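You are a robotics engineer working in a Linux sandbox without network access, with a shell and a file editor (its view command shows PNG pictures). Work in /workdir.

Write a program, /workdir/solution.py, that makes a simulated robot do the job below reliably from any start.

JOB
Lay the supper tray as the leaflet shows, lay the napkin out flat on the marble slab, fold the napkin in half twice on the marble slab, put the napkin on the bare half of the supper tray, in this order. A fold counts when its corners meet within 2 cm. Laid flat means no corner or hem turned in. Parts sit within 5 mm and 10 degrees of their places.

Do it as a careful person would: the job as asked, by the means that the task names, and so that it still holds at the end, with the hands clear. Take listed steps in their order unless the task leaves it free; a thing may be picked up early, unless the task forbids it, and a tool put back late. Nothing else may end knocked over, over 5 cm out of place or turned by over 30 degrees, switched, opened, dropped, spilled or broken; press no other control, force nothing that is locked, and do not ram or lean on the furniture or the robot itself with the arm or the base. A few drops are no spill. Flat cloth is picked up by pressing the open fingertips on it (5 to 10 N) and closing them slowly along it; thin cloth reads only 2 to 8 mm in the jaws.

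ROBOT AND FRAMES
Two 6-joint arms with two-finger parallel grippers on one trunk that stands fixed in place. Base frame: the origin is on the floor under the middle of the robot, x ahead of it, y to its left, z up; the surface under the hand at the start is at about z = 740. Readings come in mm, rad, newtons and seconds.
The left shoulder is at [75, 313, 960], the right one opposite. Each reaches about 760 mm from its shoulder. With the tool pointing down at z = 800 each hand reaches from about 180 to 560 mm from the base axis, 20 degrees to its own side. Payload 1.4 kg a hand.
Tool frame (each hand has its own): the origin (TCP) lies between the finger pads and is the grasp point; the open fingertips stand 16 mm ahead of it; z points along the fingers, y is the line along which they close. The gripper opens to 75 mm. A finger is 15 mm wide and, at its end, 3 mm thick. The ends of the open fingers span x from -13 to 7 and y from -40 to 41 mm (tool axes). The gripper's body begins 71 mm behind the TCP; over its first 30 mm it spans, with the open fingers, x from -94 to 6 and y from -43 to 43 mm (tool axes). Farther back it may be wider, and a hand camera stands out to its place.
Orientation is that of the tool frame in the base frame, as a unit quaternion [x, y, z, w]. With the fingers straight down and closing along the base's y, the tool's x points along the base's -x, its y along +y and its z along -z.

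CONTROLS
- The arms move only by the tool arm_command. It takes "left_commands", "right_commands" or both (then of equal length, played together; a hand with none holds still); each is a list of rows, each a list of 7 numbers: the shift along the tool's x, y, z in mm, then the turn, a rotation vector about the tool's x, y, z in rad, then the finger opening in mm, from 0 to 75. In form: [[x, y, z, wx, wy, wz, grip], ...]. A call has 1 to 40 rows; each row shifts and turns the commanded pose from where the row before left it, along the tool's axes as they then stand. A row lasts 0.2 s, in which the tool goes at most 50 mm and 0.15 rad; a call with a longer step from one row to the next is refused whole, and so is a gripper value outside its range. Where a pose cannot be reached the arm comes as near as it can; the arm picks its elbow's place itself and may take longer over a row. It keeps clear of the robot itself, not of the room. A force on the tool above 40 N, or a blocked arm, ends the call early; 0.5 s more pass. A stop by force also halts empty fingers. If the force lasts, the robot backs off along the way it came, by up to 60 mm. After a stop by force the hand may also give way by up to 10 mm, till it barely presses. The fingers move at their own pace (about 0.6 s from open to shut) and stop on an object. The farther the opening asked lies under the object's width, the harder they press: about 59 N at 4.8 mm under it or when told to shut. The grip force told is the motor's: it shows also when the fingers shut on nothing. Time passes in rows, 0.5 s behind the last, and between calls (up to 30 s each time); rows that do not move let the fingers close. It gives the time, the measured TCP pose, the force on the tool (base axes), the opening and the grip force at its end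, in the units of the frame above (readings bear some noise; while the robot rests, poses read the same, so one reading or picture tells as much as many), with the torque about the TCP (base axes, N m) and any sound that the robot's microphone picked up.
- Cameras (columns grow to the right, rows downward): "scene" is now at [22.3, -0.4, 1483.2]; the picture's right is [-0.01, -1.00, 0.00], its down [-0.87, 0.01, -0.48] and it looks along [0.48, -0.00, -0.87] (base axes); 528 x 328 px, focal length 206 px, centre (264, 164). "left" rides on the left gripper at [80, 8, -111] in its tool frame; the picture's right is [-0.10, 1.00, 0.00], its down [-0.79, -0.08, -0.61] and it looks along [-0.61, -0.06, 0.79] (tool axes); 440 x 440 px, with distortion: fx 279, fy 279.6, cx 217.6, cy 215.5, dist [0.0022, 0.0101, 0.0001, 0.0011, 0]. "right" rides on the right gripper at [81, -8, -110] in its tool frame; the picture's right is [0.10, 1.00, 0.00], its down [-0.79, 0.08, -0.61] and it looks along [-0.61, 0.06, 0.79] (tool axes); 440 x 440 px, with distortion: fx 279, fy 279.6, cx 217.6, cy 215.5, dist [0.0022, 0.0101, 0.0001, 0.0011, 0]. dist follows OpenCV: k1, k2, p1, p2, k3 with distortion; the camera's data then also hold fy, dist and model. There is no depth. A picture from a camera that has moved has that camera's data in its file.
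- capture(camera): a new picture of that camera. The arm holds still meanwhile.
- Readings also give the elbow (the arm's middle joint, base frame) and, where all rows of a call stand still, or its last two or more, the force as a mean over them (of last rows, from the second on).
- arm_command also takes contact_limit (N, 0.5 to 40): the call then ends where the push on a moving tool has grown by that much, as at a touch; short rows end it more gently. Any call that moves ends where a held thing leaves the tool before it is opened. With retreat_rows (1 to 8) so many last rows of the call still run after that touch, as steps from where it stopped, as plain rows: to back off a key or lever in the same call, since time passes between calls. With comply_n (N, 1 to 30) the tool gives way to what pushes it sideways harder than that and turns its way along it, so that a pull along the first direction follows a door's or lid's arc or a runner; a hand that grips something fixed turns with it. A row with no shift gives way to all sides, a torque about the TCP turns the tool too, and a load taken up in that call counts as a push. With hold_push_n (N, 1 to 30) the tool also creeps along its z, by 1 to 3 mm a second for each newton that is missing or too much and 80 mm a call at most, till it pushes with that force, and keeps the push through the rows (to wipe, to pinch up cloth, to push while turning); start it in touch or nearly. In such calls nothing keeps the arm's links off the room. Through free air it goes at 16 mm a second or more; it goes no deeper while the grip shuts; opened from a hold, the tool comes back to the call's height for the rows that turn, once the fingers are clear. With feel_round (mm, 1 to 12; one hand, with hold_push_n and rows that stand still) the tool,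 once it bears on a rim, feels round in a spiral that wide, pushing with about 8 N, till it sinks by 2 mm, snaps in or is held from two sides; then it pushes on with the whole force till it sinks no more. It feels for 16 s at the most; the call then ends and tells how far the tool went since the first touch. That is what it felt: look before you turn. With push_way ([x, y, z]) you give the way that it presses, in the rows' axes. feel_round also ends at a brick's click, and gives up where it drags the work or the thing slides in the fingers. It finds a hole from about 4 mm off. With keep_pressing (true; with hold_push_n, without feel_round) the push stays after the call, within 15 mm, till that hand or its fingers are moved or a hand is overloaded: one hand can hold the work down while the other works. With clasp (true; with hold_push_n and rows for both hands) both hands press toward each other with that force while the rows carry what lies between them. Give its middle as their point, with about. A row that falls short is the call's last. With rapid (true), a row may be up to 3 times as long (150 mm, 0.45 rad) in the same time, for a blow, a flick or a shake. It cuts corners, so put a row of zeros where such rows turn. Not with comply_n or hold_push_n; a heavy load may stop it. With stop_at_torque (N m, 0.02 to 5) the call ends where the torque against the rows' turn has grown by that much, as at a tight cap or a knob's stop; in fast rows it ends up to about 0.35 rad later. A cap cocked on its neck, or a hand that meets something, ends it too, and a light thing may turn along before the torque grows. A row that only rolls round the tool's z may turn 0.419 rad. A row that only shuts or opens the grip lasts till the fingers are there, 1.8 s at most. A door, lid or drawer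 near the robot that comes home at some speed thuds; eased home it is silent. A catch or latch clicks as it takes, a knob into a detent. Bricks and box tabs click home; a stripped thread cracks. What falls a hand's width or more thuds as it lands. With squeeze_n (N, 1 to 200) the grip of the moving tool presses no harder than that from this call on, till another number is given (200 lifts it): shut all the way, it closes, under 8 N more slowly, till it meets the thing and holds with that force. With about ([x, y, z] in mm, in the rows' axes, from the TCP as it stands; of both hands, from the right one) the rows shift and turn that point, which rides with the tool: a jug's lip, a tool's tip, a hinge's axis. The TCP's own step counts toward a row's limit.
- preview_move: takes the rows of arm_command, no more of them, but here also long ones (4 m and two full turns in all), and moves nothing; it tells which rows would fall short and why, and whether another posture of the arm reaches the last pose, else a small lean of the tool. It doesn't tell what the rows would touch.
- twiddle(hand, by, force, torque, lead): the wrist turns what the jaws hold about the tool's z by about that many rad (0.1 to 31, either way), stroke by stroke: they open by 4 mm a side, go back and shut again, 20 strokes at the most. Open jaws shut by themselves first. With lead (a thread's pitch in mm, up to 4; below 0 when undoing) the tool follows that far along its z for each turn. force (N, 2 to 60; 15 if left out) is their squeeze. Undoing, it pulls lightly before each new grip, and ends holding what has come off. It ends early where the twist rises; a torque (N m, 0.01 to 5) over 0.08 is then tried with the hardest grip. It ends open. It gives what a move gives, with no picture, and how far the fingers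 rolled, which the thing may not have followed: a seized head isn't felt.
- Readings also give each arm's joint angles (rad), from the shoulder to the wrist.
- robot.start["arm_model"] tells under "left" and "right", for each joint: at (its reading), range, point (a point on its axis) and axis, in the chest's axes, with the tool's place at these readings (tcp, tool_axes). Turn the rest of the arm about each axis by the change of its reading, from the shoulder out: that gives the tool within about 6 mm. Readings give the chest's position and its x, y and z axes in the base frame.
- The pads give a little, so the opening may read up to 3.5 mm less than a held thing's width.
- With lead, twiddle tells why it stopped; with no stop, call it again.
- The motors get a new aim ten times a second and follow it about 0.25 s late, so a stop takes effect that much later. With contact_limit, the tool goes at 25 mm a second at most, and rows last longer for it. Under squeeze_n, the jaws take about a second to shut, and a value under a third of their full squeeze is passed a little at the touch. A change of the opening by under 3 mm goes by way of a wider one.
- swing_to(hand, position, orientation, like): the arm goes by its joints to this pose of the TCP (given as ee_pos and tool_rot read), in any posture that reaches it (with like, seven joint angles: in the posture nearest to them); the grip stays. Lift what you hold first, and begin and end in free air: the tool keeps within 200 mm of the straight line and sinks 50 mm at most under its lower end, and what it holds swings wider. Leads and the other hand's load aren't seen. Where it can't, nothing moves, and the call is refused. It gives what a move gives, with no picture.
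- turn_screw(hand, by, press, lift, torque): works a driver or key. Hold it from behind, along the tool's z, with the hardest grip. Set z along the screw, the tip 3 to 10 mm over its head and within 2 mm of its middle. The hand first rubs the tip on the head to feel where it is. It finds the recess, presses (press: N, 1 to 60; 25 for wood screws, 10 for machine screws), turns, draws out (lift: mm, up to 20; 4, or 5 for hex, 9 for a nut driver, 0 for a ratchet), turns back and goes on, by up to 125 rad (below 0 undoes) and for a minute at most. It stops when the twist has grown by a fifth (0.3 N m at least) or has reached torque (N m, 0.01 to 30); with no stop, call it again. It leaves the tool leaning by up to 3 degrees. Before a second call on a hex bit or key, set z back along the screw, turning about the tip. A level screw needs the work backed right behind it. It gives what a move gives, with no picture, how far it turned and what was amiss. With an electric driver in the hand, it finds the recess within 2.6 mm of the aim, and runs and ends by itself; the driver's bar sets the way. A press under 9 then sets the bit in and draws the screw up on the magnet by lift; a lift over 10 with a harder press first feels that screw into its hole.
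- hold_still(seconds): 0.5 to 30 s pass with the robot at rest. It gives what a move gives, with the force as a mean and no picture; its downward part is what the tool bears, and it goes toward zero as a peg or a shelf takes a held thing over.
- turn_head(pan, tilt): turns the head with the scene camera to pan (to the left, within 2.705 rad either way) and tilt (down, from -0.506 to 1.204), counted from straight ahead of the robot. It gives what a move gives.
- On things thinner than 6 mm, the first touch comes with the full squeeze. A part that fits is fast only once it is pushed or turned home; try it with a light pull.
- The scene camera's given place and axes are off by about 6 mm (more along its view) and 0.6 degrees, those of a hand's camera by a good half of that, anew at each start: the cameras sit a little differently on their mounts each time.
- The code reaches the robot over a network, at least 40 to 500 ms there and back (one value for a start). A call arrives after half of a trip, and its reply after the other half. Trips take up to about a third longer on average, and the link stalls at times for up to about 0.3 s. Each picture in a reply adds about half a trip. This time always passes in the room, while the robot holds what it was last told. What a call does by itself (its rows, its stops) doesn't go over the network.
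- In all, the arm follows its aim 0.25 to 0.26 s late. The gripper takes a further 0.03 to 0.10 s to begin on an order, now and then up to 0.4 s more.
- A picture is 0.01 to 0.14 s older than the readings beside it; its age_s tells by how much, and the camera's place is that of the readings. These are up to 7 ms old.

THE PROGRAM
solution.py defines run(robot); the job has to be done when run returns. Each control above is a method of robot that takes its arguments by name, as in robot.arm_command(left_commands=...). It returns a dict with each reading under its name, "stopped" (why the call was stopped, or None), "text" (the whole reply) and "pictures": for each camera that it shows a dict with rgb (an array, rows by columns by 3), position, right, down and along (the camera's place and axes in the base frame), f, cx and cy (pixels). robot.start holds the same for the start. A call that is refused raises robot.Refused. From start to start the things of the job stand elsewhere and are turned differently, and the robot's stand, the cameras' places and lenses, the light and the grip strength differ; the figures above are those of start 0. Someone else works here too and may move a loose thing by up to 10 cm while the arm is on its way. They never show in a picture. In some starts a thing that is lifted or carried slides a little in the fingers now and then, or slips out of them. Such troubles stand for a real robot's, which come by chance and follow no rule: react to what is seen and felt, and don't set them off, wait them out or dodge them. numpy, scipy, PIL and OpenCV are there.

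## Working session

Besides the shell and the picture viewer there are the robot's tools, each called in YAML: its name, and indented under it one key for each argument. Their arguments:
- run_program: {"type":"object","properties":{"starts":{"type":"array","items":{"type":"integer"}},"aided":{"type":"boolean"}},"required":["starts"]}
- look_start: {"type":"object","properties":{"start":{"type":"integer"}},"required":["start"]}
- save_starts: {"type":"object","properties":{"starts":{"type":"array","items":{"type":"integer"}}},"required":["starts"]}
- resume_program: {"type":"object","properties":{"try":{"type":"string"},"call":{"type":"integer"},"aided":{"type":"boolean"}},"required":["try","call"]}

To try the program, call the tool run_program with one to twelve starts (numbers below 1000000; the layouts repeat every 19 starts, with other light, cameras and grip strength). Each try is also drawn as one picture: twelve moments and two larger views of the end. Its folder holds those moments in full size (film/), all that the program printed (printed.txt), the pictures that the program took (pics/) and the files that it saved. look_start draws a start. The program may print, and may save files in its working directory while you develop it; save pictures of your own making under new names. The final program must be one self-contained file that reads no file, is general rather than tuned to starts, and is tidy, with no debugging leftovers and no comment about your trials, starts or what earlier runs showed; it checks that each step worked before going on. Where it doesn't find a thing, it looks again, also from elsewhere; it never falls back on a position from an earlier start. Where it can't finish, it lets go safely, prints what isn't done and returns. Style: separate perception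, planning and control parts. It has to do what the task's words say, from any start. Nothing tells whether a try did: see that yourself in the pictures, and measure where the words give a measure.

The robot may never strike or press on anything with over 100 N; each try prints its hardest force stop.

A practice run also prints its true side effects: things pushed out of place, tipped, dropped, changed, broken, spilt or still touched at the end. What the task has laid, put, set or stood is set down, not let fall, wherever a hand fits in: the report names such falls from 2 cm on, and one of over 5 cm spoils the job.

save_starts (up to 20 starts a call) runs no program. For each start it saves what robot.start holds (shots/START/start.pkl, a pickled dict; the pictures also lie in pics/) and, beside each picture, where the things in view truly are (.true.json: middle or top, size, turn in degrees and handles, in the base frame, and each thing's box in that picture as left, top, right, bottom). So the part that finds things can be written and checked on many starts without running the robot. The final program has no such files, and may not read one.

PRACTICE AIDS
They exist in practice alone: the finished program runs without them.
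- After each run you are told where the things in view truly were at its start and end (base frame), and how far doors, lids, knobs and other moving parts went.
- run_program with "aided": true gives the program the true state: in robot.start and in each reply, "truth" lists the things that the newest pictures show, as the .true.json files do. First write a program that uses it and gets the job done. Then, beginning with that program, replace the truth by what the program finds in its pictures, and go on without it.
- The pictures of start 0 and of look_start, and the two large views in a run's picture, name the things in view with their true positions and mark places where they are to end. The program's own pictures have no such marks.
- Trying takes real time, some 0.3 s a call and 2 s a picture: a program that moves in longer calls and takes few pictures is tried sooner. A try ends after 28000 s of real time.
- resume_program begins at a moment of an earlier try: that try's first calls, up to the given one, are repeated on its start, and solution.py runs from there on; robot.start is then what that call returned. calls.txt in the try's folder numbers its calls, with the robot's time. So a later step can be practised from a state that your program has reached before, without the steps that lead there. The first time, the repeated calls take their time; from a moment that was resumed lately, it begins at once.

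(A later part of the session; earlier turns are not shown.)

```bash
cd /workdir && ls && ls dev && wc -l dev/*.py
```

```text
__pycache__
b.sh
dev
mont.py
pics
runs
shots
solution.py
start0
tab.py
tmp
ba.py
devlog.py
fake.py
fit.py
fit2.py
kin0.py
lg.py
ov.py
p0_geometry.py
p1_views.py
p3_napkin.py
p4_planning.py
p5_clothplan.py
p6_control.py
p7_hands.py
p9_cloth.py
pv.py
stiff.py
vw.py
x_base.py
x_cal.py
x_close.py
x_cloth.py
x_clothlib.py
x_lib2.py
x_pin.py
x_prev.py
   79 dev/ba.py
   29 dev/devlog.py
   35 dev/fake.py
   41 dev/fit.py
   24 dev/fit2.py
   52 dev/kin0.py
    7 dev/lg.py
   16 dev/ov.py
  248 dev/p0_geometry.py
  218 dev/p1_views.py
   80 dev/p3_napkin.py
  123 dev/p4_planning.py
   91 dev/p5_clothplan.py
  132 dev/p6_control.py
  108 dev/p7_hands.py
  149 dev/p9_cloth.py
   14 dev/pv.py
   41 dev/stiff.py
   24 dev/vw.py
   45 dev/x_base.py
   45 dev/x_cal.py
   19 dev/x_close.py
   26 dev/x_cloth.py
   75 dev/x_clothlib.py
   56 dev/x_lib2.py
   40 dev/x_pin.py
    6 dev/x_prev.py
 1823 total
```

```bash
cd /workdir && cat dev/p0_geometry.py dev/p1_views.py
```

```text
"""Lays the supper tray, then flattens the napkin, folds it twice and puts it on the tray.

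Parts: geometry, perception, planning, control and the job. Lengths are in mm, angles in rad."""

import cv2
import numpy as np
from scipy import ndimage
from scipy.optimize import least_squares
from scipy.sparse.csgraph import dijkstra
from scipy.spatial.transform import Rotation

# ======================================================================================
# Geometry
# ======================================================================================

TABLE_Z = 740.0
JOINTS = [0, 1, 3, 4, 5, 6]          # the third of the seven readings is no joint
UP = np.array([0.0, 0.0, 1.0])


class Trouble(Exception):
    """A step could not be done as planned."""


def norm(v):
    return np.linalg.norm(v, axis=-1)


def unit(v):
    return np.asarray(v, float) / np.maximum(norm(v), 1e-9)[..., None]


def turn(vector):
    """Rotation matrices of rotation vectors."""
    vector = np.asarray(vector, float)
    return Rotation.from_rotvec(vector.reshape(-1, 3)).as_matrix().reshape(vector.shape + (3,))


def turn_vector(matrix):
    return Rotation.from_matrix(matrix.reshape(-1, 3, 3)).as_rotvec().reshape(matrix.shape[:-1])


def about(axis, angle):
    return turn(np.asarray(angle, float)[..., None] * axis)


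def apply(matrix, vector):
    return (matrix @ np.asarray(vector, float)[..., None])[..., 0]


def wrap(angle, period=2 * np.pi):
    return (angle + period / 2) % period - period / 2


def heading(v):
    return np.arctan2(np.asarray(v)[..., 1], np.asarray(v)[..., 0])


def way(angle):
    return np.stack([np.cos(angle), np.sin(angle), np.zeros_like(angle)], -1)


def at_height(point, z):
    return np.stack(np.broadcast_arrays(np.asarray(point)[..., 0], np.asarray(point)[..., 1], z), -1).astype(float)


def combinations(*ranges):
    return [grid.ravel() for grid in np.meshgrid(*ranges, indexing="ij")]


def tool_axes(yaw, tilt=0.0):
    """Fingers down, the hand's back toward the heading yaw, the tips swung that way by tilt."""
    return about(UP, yaw) @ about([0, 1, 0], np.pi - np.asarray(tilt))


def camera_axes(picture):
    return turn(turn_vector(np.array([picture["right"], picture["down"], picture["along"]]).T))


class Kinematics:
    """One arm's joints, from the model that the robot gives. All methods take arrays of poses too."""

    MARGIN = 0.09
    LEVEL = np.array([0, 0, np.pi / 2, 0, np.pi / 2, 0])    # the posture with the tool pointing along x

    def __init__(self, start, side):
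        model = start["arm_model"][side]
        chest, origin = np.array(start["chest axes"]).T, np.array(start["chest position"])
        self.at = np.array(model["at"])[JOINTS]
        limits = np.array(model["range"])[JOINTS]
        self.low, self.high = limits[:, 0] + self.MARGIN, limits[:, 1] - self.MARGIN
        self.points = np.array(model["point"])[JOINTS] @ chest.T + origin
        self.axes = unit(np.array(model["axis"])[JOINTS] @ chest.T)
        self.tcp = chest @ model["tcp"] + origin
        self.tool = turn(turn_vector(chest @ np.array(model["tool_axes"]).T))
        self.base = self.points[0]
        self.level = self.chain(self.LEVEL)

    def chain(self, q):
        """The tool's place and axes, and each joint's point and axis."""
        steps = about(self.axes, q - self.at)
        rot, shift, points, axes = np.eye(3) + 0 * steps[..., 0, :, :], 0.0, [], []
        for joint, (point, axis) in enumerate(zip(self.points, self.axes)):
            points.append(rot @ point + shift)
            axes.append(rot @ axis)
            rot = rot @ steps[..., joint, :, :]
            shift = points[-1] - rot @ point
        return rot @ self.tcp + shift, rot @ self.tool, np.stack(points, -2), np.stack(axes, -2)

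    def pose(self, q):
        return self.chain(q)[:2]

    def bearing(self, point):
        return heading(np.asarray(point)[..., :2] - self.base[:2])

    def solve(self, place, axes):
        """Joint angles for a pose with the elbow up, whatever the joints' limits; NaN if it is too far."""
        tcp, tool, points, joint_axes = self.level
        wrist0 = at_height(points[4], points[5, 2])
        wrist = place + axes @ (tool.T @ (wrist0 - tcp))
        yaw = self.bearing(wrist) - self.bearing(wrist0)
        rest = about(UP, -yaw) @ axes @ tool.T
        pitch = np.arctan2(-rest[..., 2, 0], rest[..., 0, 0])
        swing = np.arcsin(np.clip(rest[..., 1, 0], -1, 1))
        roll = np.arctan2(-rest[..., 1, 2], rest[..., 1, 1])
        shoulder, elbow, bend, end0, end = [norm(p[..., :2] - self.base[:2]) - 1j * p[..., 2]
                                            for p in (*points[1:4], wrist0, wrist)]
        upper, fore = elbow - shoulder, bend - elbow
        span = end - (end0 - bend) * np.exp(1j * pitch) - shoulder
        with np.errstate(invalid="ignore"):
            lift = np.arccos((abs(upper) ** 2 + abs(span) ** 2 - abs(fore) ** 2) / (2 * abs(upper * span)))
        first = np.angle(span / upper) - lift
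        second = np.angle((span - upper * np.exp(1j * np.nan_to_num(first))) / fore)
        return self.LEVEL + np.stack([yaw * joint_axes[0, 2], wrap(first), wrap(second - first), wrap(pitch - second),
                                      swing * joint_axes[4, 2], roll * joint_axes[5, 0]], -1)


class ArmModel:
    """Where a hand and its camera truly are at given motor angles.

    The 15 errors are joint offsets, a shift of the base, and a shift and a turn of the camera."""

    SPREAD = np.r_[np.radians([0.6, 0.4, 0.4, 3, 3, 3]), 20, 20, 8, 3.5, 3.5, 3.5, np.radians([0.25] * 3)]
    BACKLASH = np.radians([0.2, 0.08, 0.05, 0.09, 0.14, 0.1])

    def __init__(self, start, side):
        self.side, self.kin = side, Kinematics(start, side)
        picture = start["pictures"][side]
        self.mount_place = self.kin.tool.T @ (picture["position"] - self.kin.tcp)
        self.mount_axes = self.kin.tool.T @ camera_axes(picture)
        self.errors = np.zeros(15)

    def pose(self, q):
        place, axes = self.kin.pose(q + self.errors[:6])
        return place + self.errors[6:9], axes

    def solve(self, place, axes, spare=0.03):
        """Motor angles for true poses, and whether the arm can take them neither stretched out nor folded up."""
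        q = self.kin.solve(place - self.errors[6:9], axes) - self.errors[:6]
        within = ((q > self.kin.low + spare) & (q < self.kin.high - spare)).all(-1)
        return np.nan_to_num(q), within & (np.abs(q[..., 2] - 1.55) < 1.28 - 6 * spare)

    def mount(self):
        return self.mount_place + self.errors[9:12], turn(self.errors[12:]) @ self.mount_axes

    def camera(self, q):
        (place, axes), (offset, mount) = self.pose(q), self.mount()
        return place + axes @ offset, axes @ mount

    def camera_jacobian(self, q):
        """Shift and turn of the camera for a change of each error."""
        place, axes, points, joint_axes = self.kin.chain(q + self.errors[:6])
        jac = np.zeros((6, 15))
        jac[:3, :6] = np.cross(joint_axes, place + axes @ self.mount()[0] - points).T
        jac[3:, :6], jac[:3, 6:9], jac[:3, 9:12], jac[3:, 12:] = joint_axes.T, np.eye(3), axes, axes
        return jac

    def balls(self, q, opening, true=True):
        """Middles and radii of balls that fill the fingers, the hand and the arm: truly, or as the robot reads them."""
        place, axes, points, joint_axes = self.kin.chain(q + true * self.errors[:6])
        hand = hand_balls(opening, self.mount_place[1])
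        shoulder, elbow, bend, wrist = np.moveaxis(points[..., 1:5, :], -2, 0)
        outward = joint_axes[..., 4, :] * self.kin.level[3][4, 2]
        links = [(wrist + 15 * outward, 42), (bend, 42)]
        links += [(bend + (elbow - bend) * t, 48) for t in (0.25, 0.5, 0.75, 1)]
        links += [(elbow + (shoulder - elbow) * t, 42) for t in (0.2, 0.4, 0.6, 0.8, 1)]
        links += [(points[..., 0, :], 45)]
        middles = np.concatenate([place[..., None, :] + hand[:, :3] @ np.swapaxes(axes, -1, -2),
                                  np.stack([link[0] for link in links], -2)], -2)
        return middles + true * self.errors[6:9], np.r_[hand[:, 3], [link[1] for link in links]]


FINGERTIP = np.array([6.5, 1.7, 15.5])      # the shut +y finger's end as the hand's camera sees it
TIPS = np.array([2.0, 0.0, 16.0])           # the point between the fingertips
FINGER_SECTIONS = [(16, -3, 7, 2.5), (-16, -26, 8, 6.5), (-53, -70, 8, 23), (-70, -90, 8, 25)]  # z, x from, x to, thickness
FINGER_BALLS, HAND_BALLS, UPPER_ARM_BALLS = slice(0, 30), slice(0, 45), slice(-6, None)


def hand_balls(opening, camera_y):
    """Rows of x, y, z and radius in tool axes."""
    finger = [(4.5, 13.5, 2.5), (-1, 13.5, 2.5), (4, 4, 3), (-8, 4, 3), (4, -7, 3.5), (-15, -7, 3.5), (3, -19, 4.5),
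              (-10, -19, 4.5), (-24, -19, 4.5), (0, -35, 8), (-18, -35, 8), (-37, -35, 8), (-4, -59, 14), (-40, -59, 14),
              (-78, -61, 14)]
    balls = [(x, side * (opening / 2 + r - 0.7), z, r) for x, z, r in finger for side in (-1, 1)]
    balls += [(x, y, -76, 15) for x in (-10, -44, -78) for y in (-34, 0, 34)]
    balls += [(-44, 0, -105, 34), (-44, 0, -135, 33), (-44, 0, -166, 35), (10, 0, -120, 10), (45, 0, -120, 10),
              (88, camera_y, -120, 21)]
    return np.array(balls, float)


def hand_hulls(opening):
    """Convex pieces of the gripper in tool axes: two for each finger, then the body."""
    hulls = []
    for side in (-1, 1):
        for pair in zip(FINGER_SECTIONS, FINGER_SECTIONS[1:]):
            hulls.append([[x, side * (opening / 2 + y), z] for z, x0, x1, thick in pair
                          for x in (x0, x1) for y in (0, thick)])
    hulls.append([[x, y, z] for x in (-92, -12) for y in (-48, 48) for z in (-62, -100)])
    hulls.append([[x, y + opening / 2, z] for x in (-12, 8) for y in (-37, 26) for z in (-62, -75)])
    return [np.array(h, float) for h in hulls]


class Box:
    def __init__(self, middle, half, axes=np.eye(3)):
        self.middle, self.half, self.axes = np.asarray(middle, float), np.asarray(half, float), axes

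    def distance(self, points):
        beyond = np.abs((points - self.middle) @ self.axes) - self.half
        return norm(np.maximum(beyond, 0)) + np.minimum(beyond.max(-1), 0)


class Cylinder:
    def __init__(self, foot, axis, length, radius):
        self.middle, self.axis, self.half = foot + axis * length / 2, axis, np.array([length / 2, radius])

    def distance(self, points):
        along = (points - self.middle) @ self.axis
        beyond = np.stack([np.abs(along), norm(points - self.middle - along[..., None] * self.axis)], -1) - self.half
        return norm(np.maximum(beyond, 0)) + np.minimum(beyond.max(-1), 0)


class Balls:
    def __init__(self, middles, radii):
        self.middles, self.radii = middles, radii

    def distance(self, points):
        squares = (points ** 2).sum(-1)[..., None] - 2 * points @ self.middles.T + (self.middles ** 2).sum(-1)
        return (np.sqrt(np.abs(squares)) - self.radii).min(-1)


# ======================================================================================
# Perception: pictures and calibration
# ======================================================================================

class Grid:
    """A level raster; rows run along x, columns along y."""

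    def __init__(self, low, high, step=1.0):
        self.low, self.step = np.asarray(low, float)[:2], step
        self.shape = tuple(np.ceil((np.asarray(high)[:2] - self.low) / step).astype(int))

    def points(self, z=TABLE_Z):
        x, y = np.indices(self.shape) * self.step + self.low[:, None, None]
        return np.stack([x, y, np.full(self.shape, z)], -1)

    def place(self, pixels):
        return np.asarray(pixels, float)[..., ::-1] * self.step + self.low

    def pixel(self, places):
        return ((np.asarray(places)[..., :2] - self.low) / self.step)[..., ::-1]


def sample(image, pixels, outside=0):
    """The image's values at pixels of any shape."""
    flat = np.asarray(pixels, np.float32).reshape(-1, 2)
    padded = np.resize(flat, (len(flat) // 512 + 1, 512, 2))
    values = cv2.remap(image, padded, None, cv2.INTER_LINEAR, borderValue=(outside,) * 4)
    return values.reshape(-1, *image.shape[2:])[:len(flat)].reshape(np.shape(pixels)[:-1] + image.shape[2:])


def disc(radius):
    return cv2.getStructuringElement(cv2.MORPH_ELLIPSE, (2 * int(radius) + 1,) * 2)


def blur(image, sigma):
    return cv2.GaussianBlur(np.asarray(image, np.float32), (0, 0), sigma)


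class View:
    """A hand camera's picture and where it was taken from."""

    def __init__(self, picture, model, q, opening):
        self.rgb = np.ascontiguousarray(picture["rgb"])
        self.matrix = np.array([[picture["f"], 0, picture["cx"]],
                                [0, picture.get("fy", picture["f"]), picture["cy"]], [0, 0, 1]])
        self.dist = np.array(picture.get("dist", np.zeros(5)), float)
        self.model, self.q, self.opening = model, q, opening
        self.slack = np.zeros(6)
        self.locate()
        self.logs = np.log(blur(self.rgb, 0.7) + 6)
        self.redness = self.logs @ np.float32([1, -2, 1])   # hardly changed by the light's warmth

    def locate(self):
        self.tool = self.model.pose(self.q + self.slack)
        self.place, self.axes = self.model.camera(self.q + self.slack)

    def project(self, points):
        return self.pixels((np.asarray(points) - self.place) @ self.axes)

    def pixels(self, local):
        depth = np.maximum(local[..., 2], 1.0)
        x, y = local[..., 0] / depth, local[..., 1] / depth
        k1, k2, p1, p2 = self.dist[:4]
        r2 = x * x + y * y
        near = r2 < 4
        radial = 1 + near * (k1 * r2 + k2 * r2 * r2)
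        u = x * radial + near * (2 * p1 * x * y + p2 * (r2 + 2 * x * x))
        v = y * radial + near * (p1 * (r2 + 2 * y * y) + 2 * p2 * x * y)
        return np.stack([u, v], -1) * self.matrix.diagonal()[:2] + self.matrix[:2, 2]

    def local_rays(self, pixels):
        flat = cv2.undistortPoints(np.array(pixels, float).reshape(-1, 1, 2), self.matrix, self.dist)
        return np.c_[flat.reshape(-1, 2), np.ones(len(flat))].reshape(np.shape(pixels)[:-1] + (3,))

    def on_level(self, pixels, z=TABLE_Z):
        rays = self.local_rays(pixels) @ self.axes.T
        return self.place + rays * ((z - self.place[2]) / np.minimum(rays[..., 2:], -1e-3))

    def free(self, margin=2):
        """1 where the picture shows something else than the own gripper."""
        mask = np.zeros(self.rgb.shape[:2], np.uint8)
        for hull in hand_hulls(self.opening):
            pixels = self.project(hull @ self.tool[1].T + self.tool[0])
            cv2.fillConvexPoly(mask, cv2.convexHull(np.int32(np.round(pixels))), 1)
        return 1 - cv2.dilate(mask, disc(margin))


def mosaic(views, points, layer):
    """A layer's values at the points, each from the view that sees it best, and which points are seen at all."""
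    values, best = 0.0, np.zeros(points.shape[:-1])
    for view in views:
        pixels, rays = view.project(points), view.place - points
        merit = (sample(np.float32(view.free(8)), pixels) > 0.99) * rays[..., 2] ** 2 / norm(rays) ** 3
        more = sample(layer(view), pixels)
        values = np.where((merit > best).reshape(best.shape + (1,) * (more.ndim - best.ndim)), more, values)
        best = np.maximum(best, merit)
    return values, best > 0


def find_fingertips(views):
    """Pixels of the two open fingertips: the fingers stay dark while the background changes."""
    zoom = 4
    bright = np.max([blur(v.rgb[..., 0], 0.6) for v in views], 0)
    view, tips = views[0], []
    for side in (-1, 1):
        tip = (FINGERTIP + [0, view.opening / 2, 0]) * [1, side, 1]
        left, top = np.int32(view.project(view.tool[0] + view.tool[1] @ tip)) - 30
        patch = cv2.resize(bright[top:top + 80, left:left + 60], None, fx=zoom, fy=zoom, interpolation=cv2.INTER_CUBIC)
        labels, _ = ndimage.label(patch < (np.percentile(patch, 4) + np.percentile(patch, 65)) / 2)
        rows, columns = np.nonzero(labels == np.bincount(labels[-1], minlength=2)[1:].argmax() + 1)
        if len(rows) > 1000 and rows.min() > 0:
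            pixel = np.array([columns[rows < rows.min() + 10].mean() + 0.5, rows.min()]) / zoom - 0.5
            tips.append((tip, view.local_rays(pixel + [left, top])))
    return tips


class Calibration:
    """Finds both arms' errors from the table's texture in overlapping pictures, and from the fingertips."""

    SLACK = np.radians([0.12, 0.08, 0.08, 0.15, 0.15, 0.15])

    def __init__(self, models):
        self.models, self.views, self.tips = list(models), [], {}
        self.features, self.pairs, self.rays = [], [], []
        self.sift = cv2.SIFT_create(1200, contrastThreshold=0.01)

    def add(self, view):
        middle = view.on_level([220, 130])
        grid = Grid(np.maximum(middle[:2] - 380, [150, -2000]), np.minimum(middle[:2] + 380, [800, 2000]))
        if min(grid.shape) < 100:
            return
        points = grid.points()
        pixels = view.project(points)
        smooth = blur(view.rgb, 1.5)
        red = (smooth[..., 0] > 1.9 * smooth[..., 1]) & (smooth[..., 2] > 0.55 * smooth[..., 1])
        usable = view.free(16) & (cv2.dilate(np.uint8(red | (smooth.max(2) < 50)), disc(7)) == 0)
        mask = (sample(usable, pixels) > 0) & (np.linalg.norm(points - view.place, axis=2) < 2 * (view.place[2] - TABLE_Z))
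        grey = sample(cv2.cvtColor(view.rgb, cv2.COLOR_RGB2GRAY), pixels)
        keys, codes = self.sift.detectAndCompute(grey, cv2.erode(np.uint8(mask), disc(5)))
        if len(keys) < 20:
            return
        places = grid.place([k.pt for k in keys])
        rays = view.local_rays(view.project(np.c_[places, np.full(len(places), TABLE_Z)]))
        for index, (other_places, other_rays, other_codes) in enumerate(self.features):
            found = np.array([(a.queryIdx, a.trainIdx) for a, b in cv2.BFMatcher().knnMatch(codes, other_codes, k=2)
                              if a.distance < 0.78 * b.distance
                              and np.abs(places[a.queryIdx] - other_places[a.trainIdx]).max() < 110])
            if len(found) >= 12:
                _, good = cv2.findHomography(places[found[:, 0]], other_places[found[:, 1]], cv2.RANSAC, 1.6)
                found = found[good.ravel() > 0]
            if len(found) >= 12:
                for a, b in found[::len(found) // 50 + 1]:
                    self.pairs.append((len(self.views), index))
                    self.rays.append((rays[a], other_rays[b]))
        self.views.append(view)
        self.features.append((places, rays, codes))

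    def solve(self, scales=(30, 15, 8, 4, 2, 1.2, 0.8, 0.6, 0.6, 0.6)):
        """Refines the errors; gives the median mismatch in pixels."""
        pairs, rays = np.array(self.pairs), np.array(self.rays)
        spread = np.concatenate([ArmModel.SPREAD] * 2 + [self.SLACK] * len(self.views))
        for scale in scales:
            state = np.concatenate([m.errors for m in self.models] + [v.slack for v in self.views])
            miss, jac = self._match_terms(pairs, rays)
            weight = np.repeat(1 / (1 + (miss ** 2).sum(1) / scale ** 2), 2) / 0.6
            rows, misses = [jac * weight[:, None], np.diag(1 / spread)], [miss.ravel() * weight, state / spread]
            for index, model in enumerate(self.models):
                own, own_jac = numeric_jacobian(lambda errors: self._own_terms(model, errors), model.errors,
                                                1e-3 * ArmModel.SPREAD)
                rows.append(np.pad(own_jac, ((0, 0), (15 * index, len(state) - 15 * index - 15))))
                misses.append(own)
            rows = np.vstack(rows)
            state = state - np.linalg.solve(rows.T @ rows, rows.T @ np.concatenate(misses))
            for model, errors in zip(self.models, state[:30].reshape(2, 15)):
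                model.errors = errors
            for view, slack in zip(self.views, state[30:].reshape(-1, 6)):
                view.slack = slack
                view.locate()
        return float(np.median(np.linalg.norm(miss, axis=1)))

    def _match_terms(self, pairs, rays):
        """How far apart the two rays of each match meet the table, and the derivatives of that."""
        count = len(self.views)
        chain = np.zeros((count, 6, 30 + 6 * count))
        for index, view in enumerate(self.views):
            first, camera = 15 * self.models.index(view.model), view.model.camera_jacobian(view.q)
            chain[index, :, first:first + 15] = camera
            chain[index, :, 30 + 6 * index:36 + 6 * index] = camera[:, :6]
        origins = np.array([v.place for v in self.views])[pairs]
        ways = np.einsum("nkij,nkj->nki", np.array([v.axes for v in self.views])[pairs], rays)
        reach = ways * (TABLE_Z - origins[..., 2:]) / ways[..., 2:]
        flatten = np.eye(3)[:2] - (ways[..., :2] / ways[..., 2:])[..., None] * UP
        local = np.concatenate([flatten, np.cross(reach[:, :, None], flatten)], -1)
        pixel = ((reach ** 2).sum(2) / -reach[..., 2]).mean(1) / self.views[0].matrix[0, 0]
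        jac = np.zeros((len(pairs), 2, count, 6))
        jac[np.arange(len(pairs)), :, pairs[:, 0]] = local[:, 0]
        jac[np.arange(len(pairs)), :, pairs[:, 1]] = -local[:, 1]
        hits = (origins + reach)[..., :2]
        jac = (jac / pixel[:, None, None, None]).reshape(-1, 6 * count) @ chain.reshape(6 * count, -1)
        return (hits[:, 0] - hits[:, 1]) / pixel[:, None], jac

    def _own_terms(self, model, errors):
        """The fingertips show where they should, and the hand is near its reading at the start."""
        kept, model.errors = model.errors, errors
        terms = [(model.pose(model.kin.at)[0] - model.kin.tcp) / 5.0]
        place, axes = model.mount()
        for tip, ray in self.tips.get(model.side, []):
            local = (tip - place) @ axes
            terms.append((local[:2] / local[2] - ray[:2]) / 0.002)
        model.errors = kept
        return np.concatenate(terms)


def numeric_jacobian(function, x, steps):
    value = function(x)
    return value, np.array([(function(x + d) - value) / s for d, s in zip(np.diag(steps), steps)]).T
```

```bash
cd /workdir && cat dev/p3_napkin.py dev/p4_planning.py dev/p5_clothplan.py
```

```text
# ======================================================================================
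# Perception: the napkin
# ======================================================================================

NAPKIN_SIDE = 288.0


class Napkin:
    """The napkin's outline from above, and its four outermost corners, anticlockwise from the near right one."""

    def __init__(self, views, middle, tray):
        grid = Grid(middle - 260, middle + 260)
        points = grid.points(middle[2] + 3)
        red, self.seen = mosaic(views, points, lambda view: view.redness)
        plain = np.median(red[self.seen & (np.abs(red) < 0.15)])
        checks = self.seen & (red - plain > np.where(tray.distance(points) < 14, 0.6, 0.27))
        checks = cv2.morphologyEx(np.uint8(checks), cv2.MORPH_OPEN, disc(1))
        cloth = cv2.morphologyEx(checks, cv2.MORPH_CLOSE, disc(12))
        outlines = cv2.findContours(cv2.dilate(cloth, disc(1)), cv2.RETR_EXTERNAL, cv2.CHAIN_APPROX_NONE)[0]
        outline = max(outlines, key=cv2.contourArea, default=None)
        if outline is None or cv2.contourArea(outline) < 5000:
            raise Trouble("the napkin is not in view")
        self.grid, self.area = grid, cv2.contourArea(outline)
        self.outline = at_height(grid.place(outline[:, 0]), TABLE_Z)
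        self.hull = at_height(grid.place(cv2.convexHull(outline)[:, 0]), TABLE_Z)
        self.corners = widest_four(self.hull)
        self.middle = self.corners.mean(0)

    def edge(self, start, end, low, high):
        """A point and the direction of the outline between low and high mm along the way from start to end."""
        ahead = unit(end - start)
        inward = np.cross(UP, ahead) * np.sign(np.cross(ahead, self.middle - start)[2])
        along, across = (self.outline - start) @ ahead, (self.outline - start) @ inward
        stops = np.linspace(low, high, 24)
        depth = np.array([across[np.abs(along - stop) < 4].min(initial=99) for stop in stops])
        slope = np.median((depth[12:] - depth[:12]) / (stops[12] - stops[0]))
        return start + np.median(depth - slope * stops) * inward, unit(ahead + slope * inward)

    def frame(self):
        """Where the corners would be if the four sides ran straight on."""
        sides = zip(self.corners, np.roll(self.corners, -1, 0))
        lines = [self.edge(a, b, 0.08 * norm(b - a), 0.92 * norm(b - a)) for a, b in sides]
        return np.array([crossing(*lines[k - 1], *lines[k]) for k in range(4)])

    def hem_point(self, corner, toward, distance):
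        """The point of the edge at that distance from a corner, and the way inward there."""
        start, end, other = self.corners[[corner, toward, (2 * corner - toward) % 4]]
        point, ahead = self.edge(start, end, max(distance - 25, 4), distance + 35)
        meeting = crossing(point, ahead, *self.edge(start, other, 4, 40))
        inward = np.cross(UP, ahead) * np.sign(np.cross(end - start, self.middle - start)[2])
        return point + (distance + np.clip((meeting - point) @ ahead, -6, 6)) * ahead, inward

    def dents(self):
        """How far the outline stays from each corner of the frame, and how far it strays from each side."""
        frame = self.frame()
        rim = np.linspace(frame, np.roll(frame, -1, 0), 25)
        gaps = norm(rim[:, :, None] - self.outline).min(-1)
        return gaps[0], gaps[3:-3].max(0)

    def sides(self):
        frame = self.frame()
        return norm(np.roll(frame, -1, 0) - frame)

    def is_flat(self):
        return self.sides().min() > NAPKIN_SIDE - 13 and np.max(self.dents()) < 12


def crossing(first, first_way, second, second_way):
    sine = np.cross(first_way, second_way)[2]
    return first + first_way * np.cross(second - first, second_way)[2] / (sine if abs(sine) > 0.05 else np.inf)


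def widest_four(hull):
    """The four points of a convex outline that span the largest area."""
    height = np.cross((hull[None] - hull[:, None])[:, :, None], (hull[None] - hull[:, None])[:, None])[..., 2]
    a, c = np.unravel_index((height.max(2) - height.min(2)).argmax(), height.shape[:2])
    corners = hull[[a, height[a, c].argmin(), c, height[a, c].argmax()]]
    return np.roll(corners, -corners.sum(1).argmin(), 0)


# ======================================================================================
# Planning: paths
# ======================================================================================

PLATFORM = Box([0, 0, 822], [170, 498, 52])     # the robot's own deck, with a margin
ARM_GAP = 20.0                                  # the robot keeps its links this far apart


def clearance(middles, radii, solids):
    """Least distance from each set of balls to any of the solids."""
    return np.min([(solid.distance(middles) - radii).min(-1) for solid in solids] + [np.full(middles.shape[:-2], 99.0)], 0)


def gap_between(first, first_radii, second, second_radii):
    return (norm(first[..., :, None, :] - second[..., None, :, :]) - first_radii[:, None] - second_radii).min((-1, -2))


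def arm_clearance(model, q, opening, solids):
    """Room around the arm; only the fingers may come down to the table. Balls stand for the other arm."""
    rest, hand = slice(FINGER_BALLS.stop - 6, None), slice(FINGER_BALLS.stop - 6, HAND_BALLS.stop)
    middles, radii = model.balls(q, opening, true=False)
    own = gap_between(middles[..., hand, :], radii[hand], middles[..., UPPER_ARM_BALLS, :], radii[UPPER_ARM_BALLS])
    body = clearance(middles[..., :-2, :], radii[:-2], [PLATFORM] + [s for s in solids if isinstance(s, Balls)])
    middles, radii = model.balls(q, opening)
    table = (middles[..., rest, 2] - radii[rest]).min(-1) - TABLE_Z
    around = clearance(middles[..., :-2, :], radii[:-2], [s for s in solids if not isinstance(s, Balls)])
    return np.min([own - ARM_GAP + 5, body, table, around], 0)


def arm_solid(model, q, opening):
    middles, radii = model.balls(q, opening, true=False)
    return Balls(middles, radii + ARM_GAP - 5)


def pose_line(start, end, step):
    """Poses along a straight line; the steps are measured at the fingertips."""
    tips = [place + axes @ TIPS for place, axes in (start, end)]
    spin = turn_vector(start[1].T @ end[1])
    count = int(max(norm(tips[1] - tips[0]), 150 * norm(spin)) / step) + 1
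    share = np.arange(1, count + 1)[:, None] / count
    axes = start[1] @ turn(spin * share)
    return tips[0] + (tips[1] - tips[0]) * share - axes @ TIPS, axes


def straight_path(model, q, poses, step):
    path = [q]
    for pose in poses:
        more, good = model.solve(*pose_line(model.pose(path[-1]), pose, step), spare=0)
        if not good[-1] or good.mean() < 0.6:
            raise Trouble("a straight move is out of reach")
        path += list(more[good])
    return path[1:]


def joint_path(model, stops, step):
    path = []
    for start, end in zip(stops, stops[1:]):
        places, axes = model.pose(np.linspace(start, end, 6))
        spins = turn_vector(np.swapaxes(axes[:-1], 1, 2) @ axes[1:])
        length = 5 * max(norm(np.diff(places, axis=0)).max(), 330 * norm(spins).max())
        path += list(np.linspace(start, end, int(length / step) + 2)[1:])


def free_path(model, start, end, room, step, margin=12.0):
    """A path that keeps the margin, by way of higher poses if need be. room(q) gives the clearance."""
    ends, axes = model.pose(np.array([start, end]))
    limits = room(np.array([start, end])) - 1.5

    def free(q):
        needed = (limits + 0.1 * norm(model.pose(q)[0][:, None] - ends)).min(1)
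        return room(q) >= np.minimum(margin, needed)

    if limits[1] < -8:
        raise Trouble("the goal of a move is taken up")
    if free(joint_path(model, [start, end], 15)).all():
        return list(joint_path(model, [start, end], step))
    which, up, back = combinations([0, 1], [0, 40, 90, 150], [0, 50, 110])
    raised = ends[which] + np.outer(up, UP) - back[:, None] * way(model.kin.bearing(ends[which])), axes[which]
    bearing, radius, roll = combinations(np.radians(np.arange(-100, 101, 20)), [260, 360], [-1.3, 0, 1.3])
    high = at_height(model.kin.base + radius[:, None] * way(bearing), 970), tool_axes(bearing + roll)
    q, good = model.solve(*[np.concatenate(part) for part in zip(raised, high)])
    stops = np.vstack([start, end, q[good][free(q[good])]])
    lengths = np.abs((stops[:, None] - stops) * [1.3, 1.3, 1, 1, 1, 1]).max(-1) + 0.05
    checked = set()
    for _ in range(400):
        before = dijkstra(lengths, indices=1, return_predecessors=True)[1]
        if before[0] < 0:
            break
        route = [0]
        while route[-1] != 1:
            route.append(before[route[-1]])
        for a, b in set(zip(route, route[1:])) - checked:
            if not free(joint_path(model, stops[[a, b]], 15)).all():
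                lengths[a, b] = lengths[b, a] = 0
                break
            checked.add((a, b))
        else:
            return list(joint_path(model, stops[route], step))
    raise Trouble("no free path")


def plan_view(example, now, points, unseen, distance, room):
    """Motor angles, best first, from which the camera sees many of the unseen points steeply, and what each sees."""
    model, middle = example.model, points[unseen].mean(0)
    yaw, tilt, aside, far, row = combinations(np.radians(np.arange(0, 360, 20.0)), np.radians(np.arange(-30, 46, 15.0)),
                                              [-0.4, 0, 0.4], distance * np.array([0.85, 1, 1.2]), [-0.45, -0.25])
    offset, mount = model.mount()
    axes = about(way(yaw), aside) @ tool_axes(yaw, tilt)
    rays = apply(axes @ mount, unit(np.c_[0 * row, row, 1 + 0 * row]))
    q, good = model.solve(middle - far[:, None] * rays - axes @ offset, axes)
    q, far = q[good], far[good]
    place, axes = model.camera(q)
    rays = points - place[:, None]
    steep = -rays[..., 2] / norm(rays)
    frame = np.pad(example.free(14)[14:-14, 14:-14], 14)
    sees = (sample(frame, example.pixels(rays @ axes)) > 0) & (steep > 0.55)
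    merit = (sees * steep)[:, unseen].mean(1) + 0.2 * (sees * steep).mean(1)
    order = np.argsort(0.07 * np.abs(q - now).max(1) + 0.2 * np.abs(far / distance - 1) - merit)[:300]
    order = order[room(q[order]) > 14]
    return q[order], sees[order]


# ======================================================================================
# Planning: hands on the cloth
# ======================================================================================

PINCH_OPENING = 40.0


def pinch_options(model, point, slide, later, solids, weight, dip):
    """Costs and motor angles (hovering, just above, touching, shut) of the ways to pinch at a point, best first.

    The fingers are to close along slide, by which the hand moves meanwhile; dip lowers the hind finger.
    later is a place where the hand must be able to close along another heading, and that heading."""
    pleat = heading(slide) + np.pi / 2
    yaw, tilt = combinations(pleat + np.radians(np.arange(-180, 180, 7.5)), np.radians(np.arange(-20, 50, 5.0)))
    axes = (about(way(pleat + wrap(yaw - pleat, np.pi)), -dip) @ tool_axes(yaw, tilt))[:, None]
    places = point + np.array([14 * UP, 14 * UP, 0 * UP, slide, slide + 14 * UP]) - axes @ TIPS
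    places[:, 0] -= 52 * axes[:, 0, :, 2]
    q, good = model.solve(places, axes)
    cost = np.abs(tilt) + tilt ** 2 + 0.15 * q[:, 1, 5] ** 2 + weight * np.abs(wrap(yaw - pleat, np.pi))
    if later is not None:
        roll = wrap(yaw + later[1] - heading(slide) - model.kin.bearing(later[0]))
        cost = cost + 4 * np.maximum(np.abs(roll) - 1.85, 0)
    q, cost = q[good.all(1), :4], cost[good.all(1)]
    cost = cost + np.where(arm_clearance(model, q, PINCH_OPENING, solids).min(1) > 5, 0, np.inf)
    order = np.argsort(cost)[:np.isfinite(cost).sum()]
    return cost[order], q[order]


def best_together(models, options):
    """The cheapest of each arm's options such that the arms stay well apart; None if there is none."""
    if not all(len(cost) for cost, _ in options):
        return None
    if len(models) == 1:
        return [options[0][1][0]]
    coarse = np.r_[0, 1, 28:30, 30:39:2, 39:42, 44:55]
    (first, radii), (second, _) = [model.balls(q[:150], PINCH_OPENING, False) for model, (_, q) in zip(models, options)]
    first, second, radii = first[..., coarse, :], second[..., coarse, :], radii[coarse]
    costs = options[0][0][:150, None] + options[1][0][:150]
    order, best, choice = np.argsort(costs, axis=None), np.inf, None
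    for start in range(0, len(order), 300):
        a, b = np.unravel_index(order[start:start + 300], costs.shape)
        if costs[a[0], b[0]] >= best:
            break
        spare = gap_between(first[a], radii, second[b], radii).min(1) - ARM_GAP
        total = costs[a, b] + np.where(spare > 6, np.maximum(30 - spare, 0) / 60, np.inf)
        if total.min() < best:
            best, choice = total.min(), [options[0][1][a[total.argmin()]], options[1][1][b[total.argmin()]]]
    return choice


def plan_pinches(models, wishes, solids, weight=1.0, dip=0.0):
    options = [pinch_options(model, *wish, solids, weight, dip) for model, wish in zip(models, wishes)]
    found = best_together(models, options)
    if not found:
        raise Trouble("the napkin can't be reached there")
    return found


def plan_carry(models, starts, stations, solids, step):
    """Paths that take the fingertips through stations (a point and wanted axes for each hand), leaning as needed."""
    twist, lean, aside = combinations(np.radians([-90, -60, -40, -25, -12, 0, 12, 25, 40, 60, 90]),
                                      np.radians(np.arange(-36, 79, 6)), np.radians([-30, -15, 0, 15, 30]))
    paths = [[q] for q in starts]
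    for station in stations:
        options = []
        for model, path, (point, wanted) in zip(models, paths, station):
            place, before = model.pose(path[-1])
            bearing = model.kin.bearing(point)
            axes = about(way(bearing), aside) @ about(way(bearing - np.pi / 2), lean) @ about(UP, twist) @ wanted
            spin = turn_vector(before.T @ axes)
            share = np.array([[1 / 3], [2 / 3], [1.0]])
            axes = before @ turn(spin[:, None] * share)
            tips = place + before @ TIPS
            q, good = model.solve(tips + (point - tips) * share - axes @ TIPS, axes)
            cost = 1.3 * np.abs(twist) + 0.6 * np.hypot(lean, aside) + 0.3 * norm(spin) + 2 * np.maximum(0.75 - q[:, -1, 2], 0)
            q, cost = q[good.all(1)], cost[good.all(1)]
            cost = cost + np.where(arm_clearance(model, q, PINCH_OPENING, solids).min(1) > 4, 0, np.inf)
            order = np.argsort(cost)[:np.isfinite(cost).sum()]
            options.append((cost[order], q[order]))
        found = best_together(models, options)
        if not found:
            raise Trouble("the napkin can't be carried that way")
        ends = [q[-1] for q in found]
        lines = [np.array([path[-1], *straight_path(model, path[-1], [model.pose(end)], step)])
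                 for model, path, end in zip(models, paths, ends)]
        shares = np.linspace(0, 1, max(map(len, lines)))[1:]
        for path, line in zip(paths, lines):
            path += list(np.array([np.interp(shares, np.linspace(0, 1, len(line)), joint) for joint in line.T]).T)
    return [path[1:] for path in paths]
```

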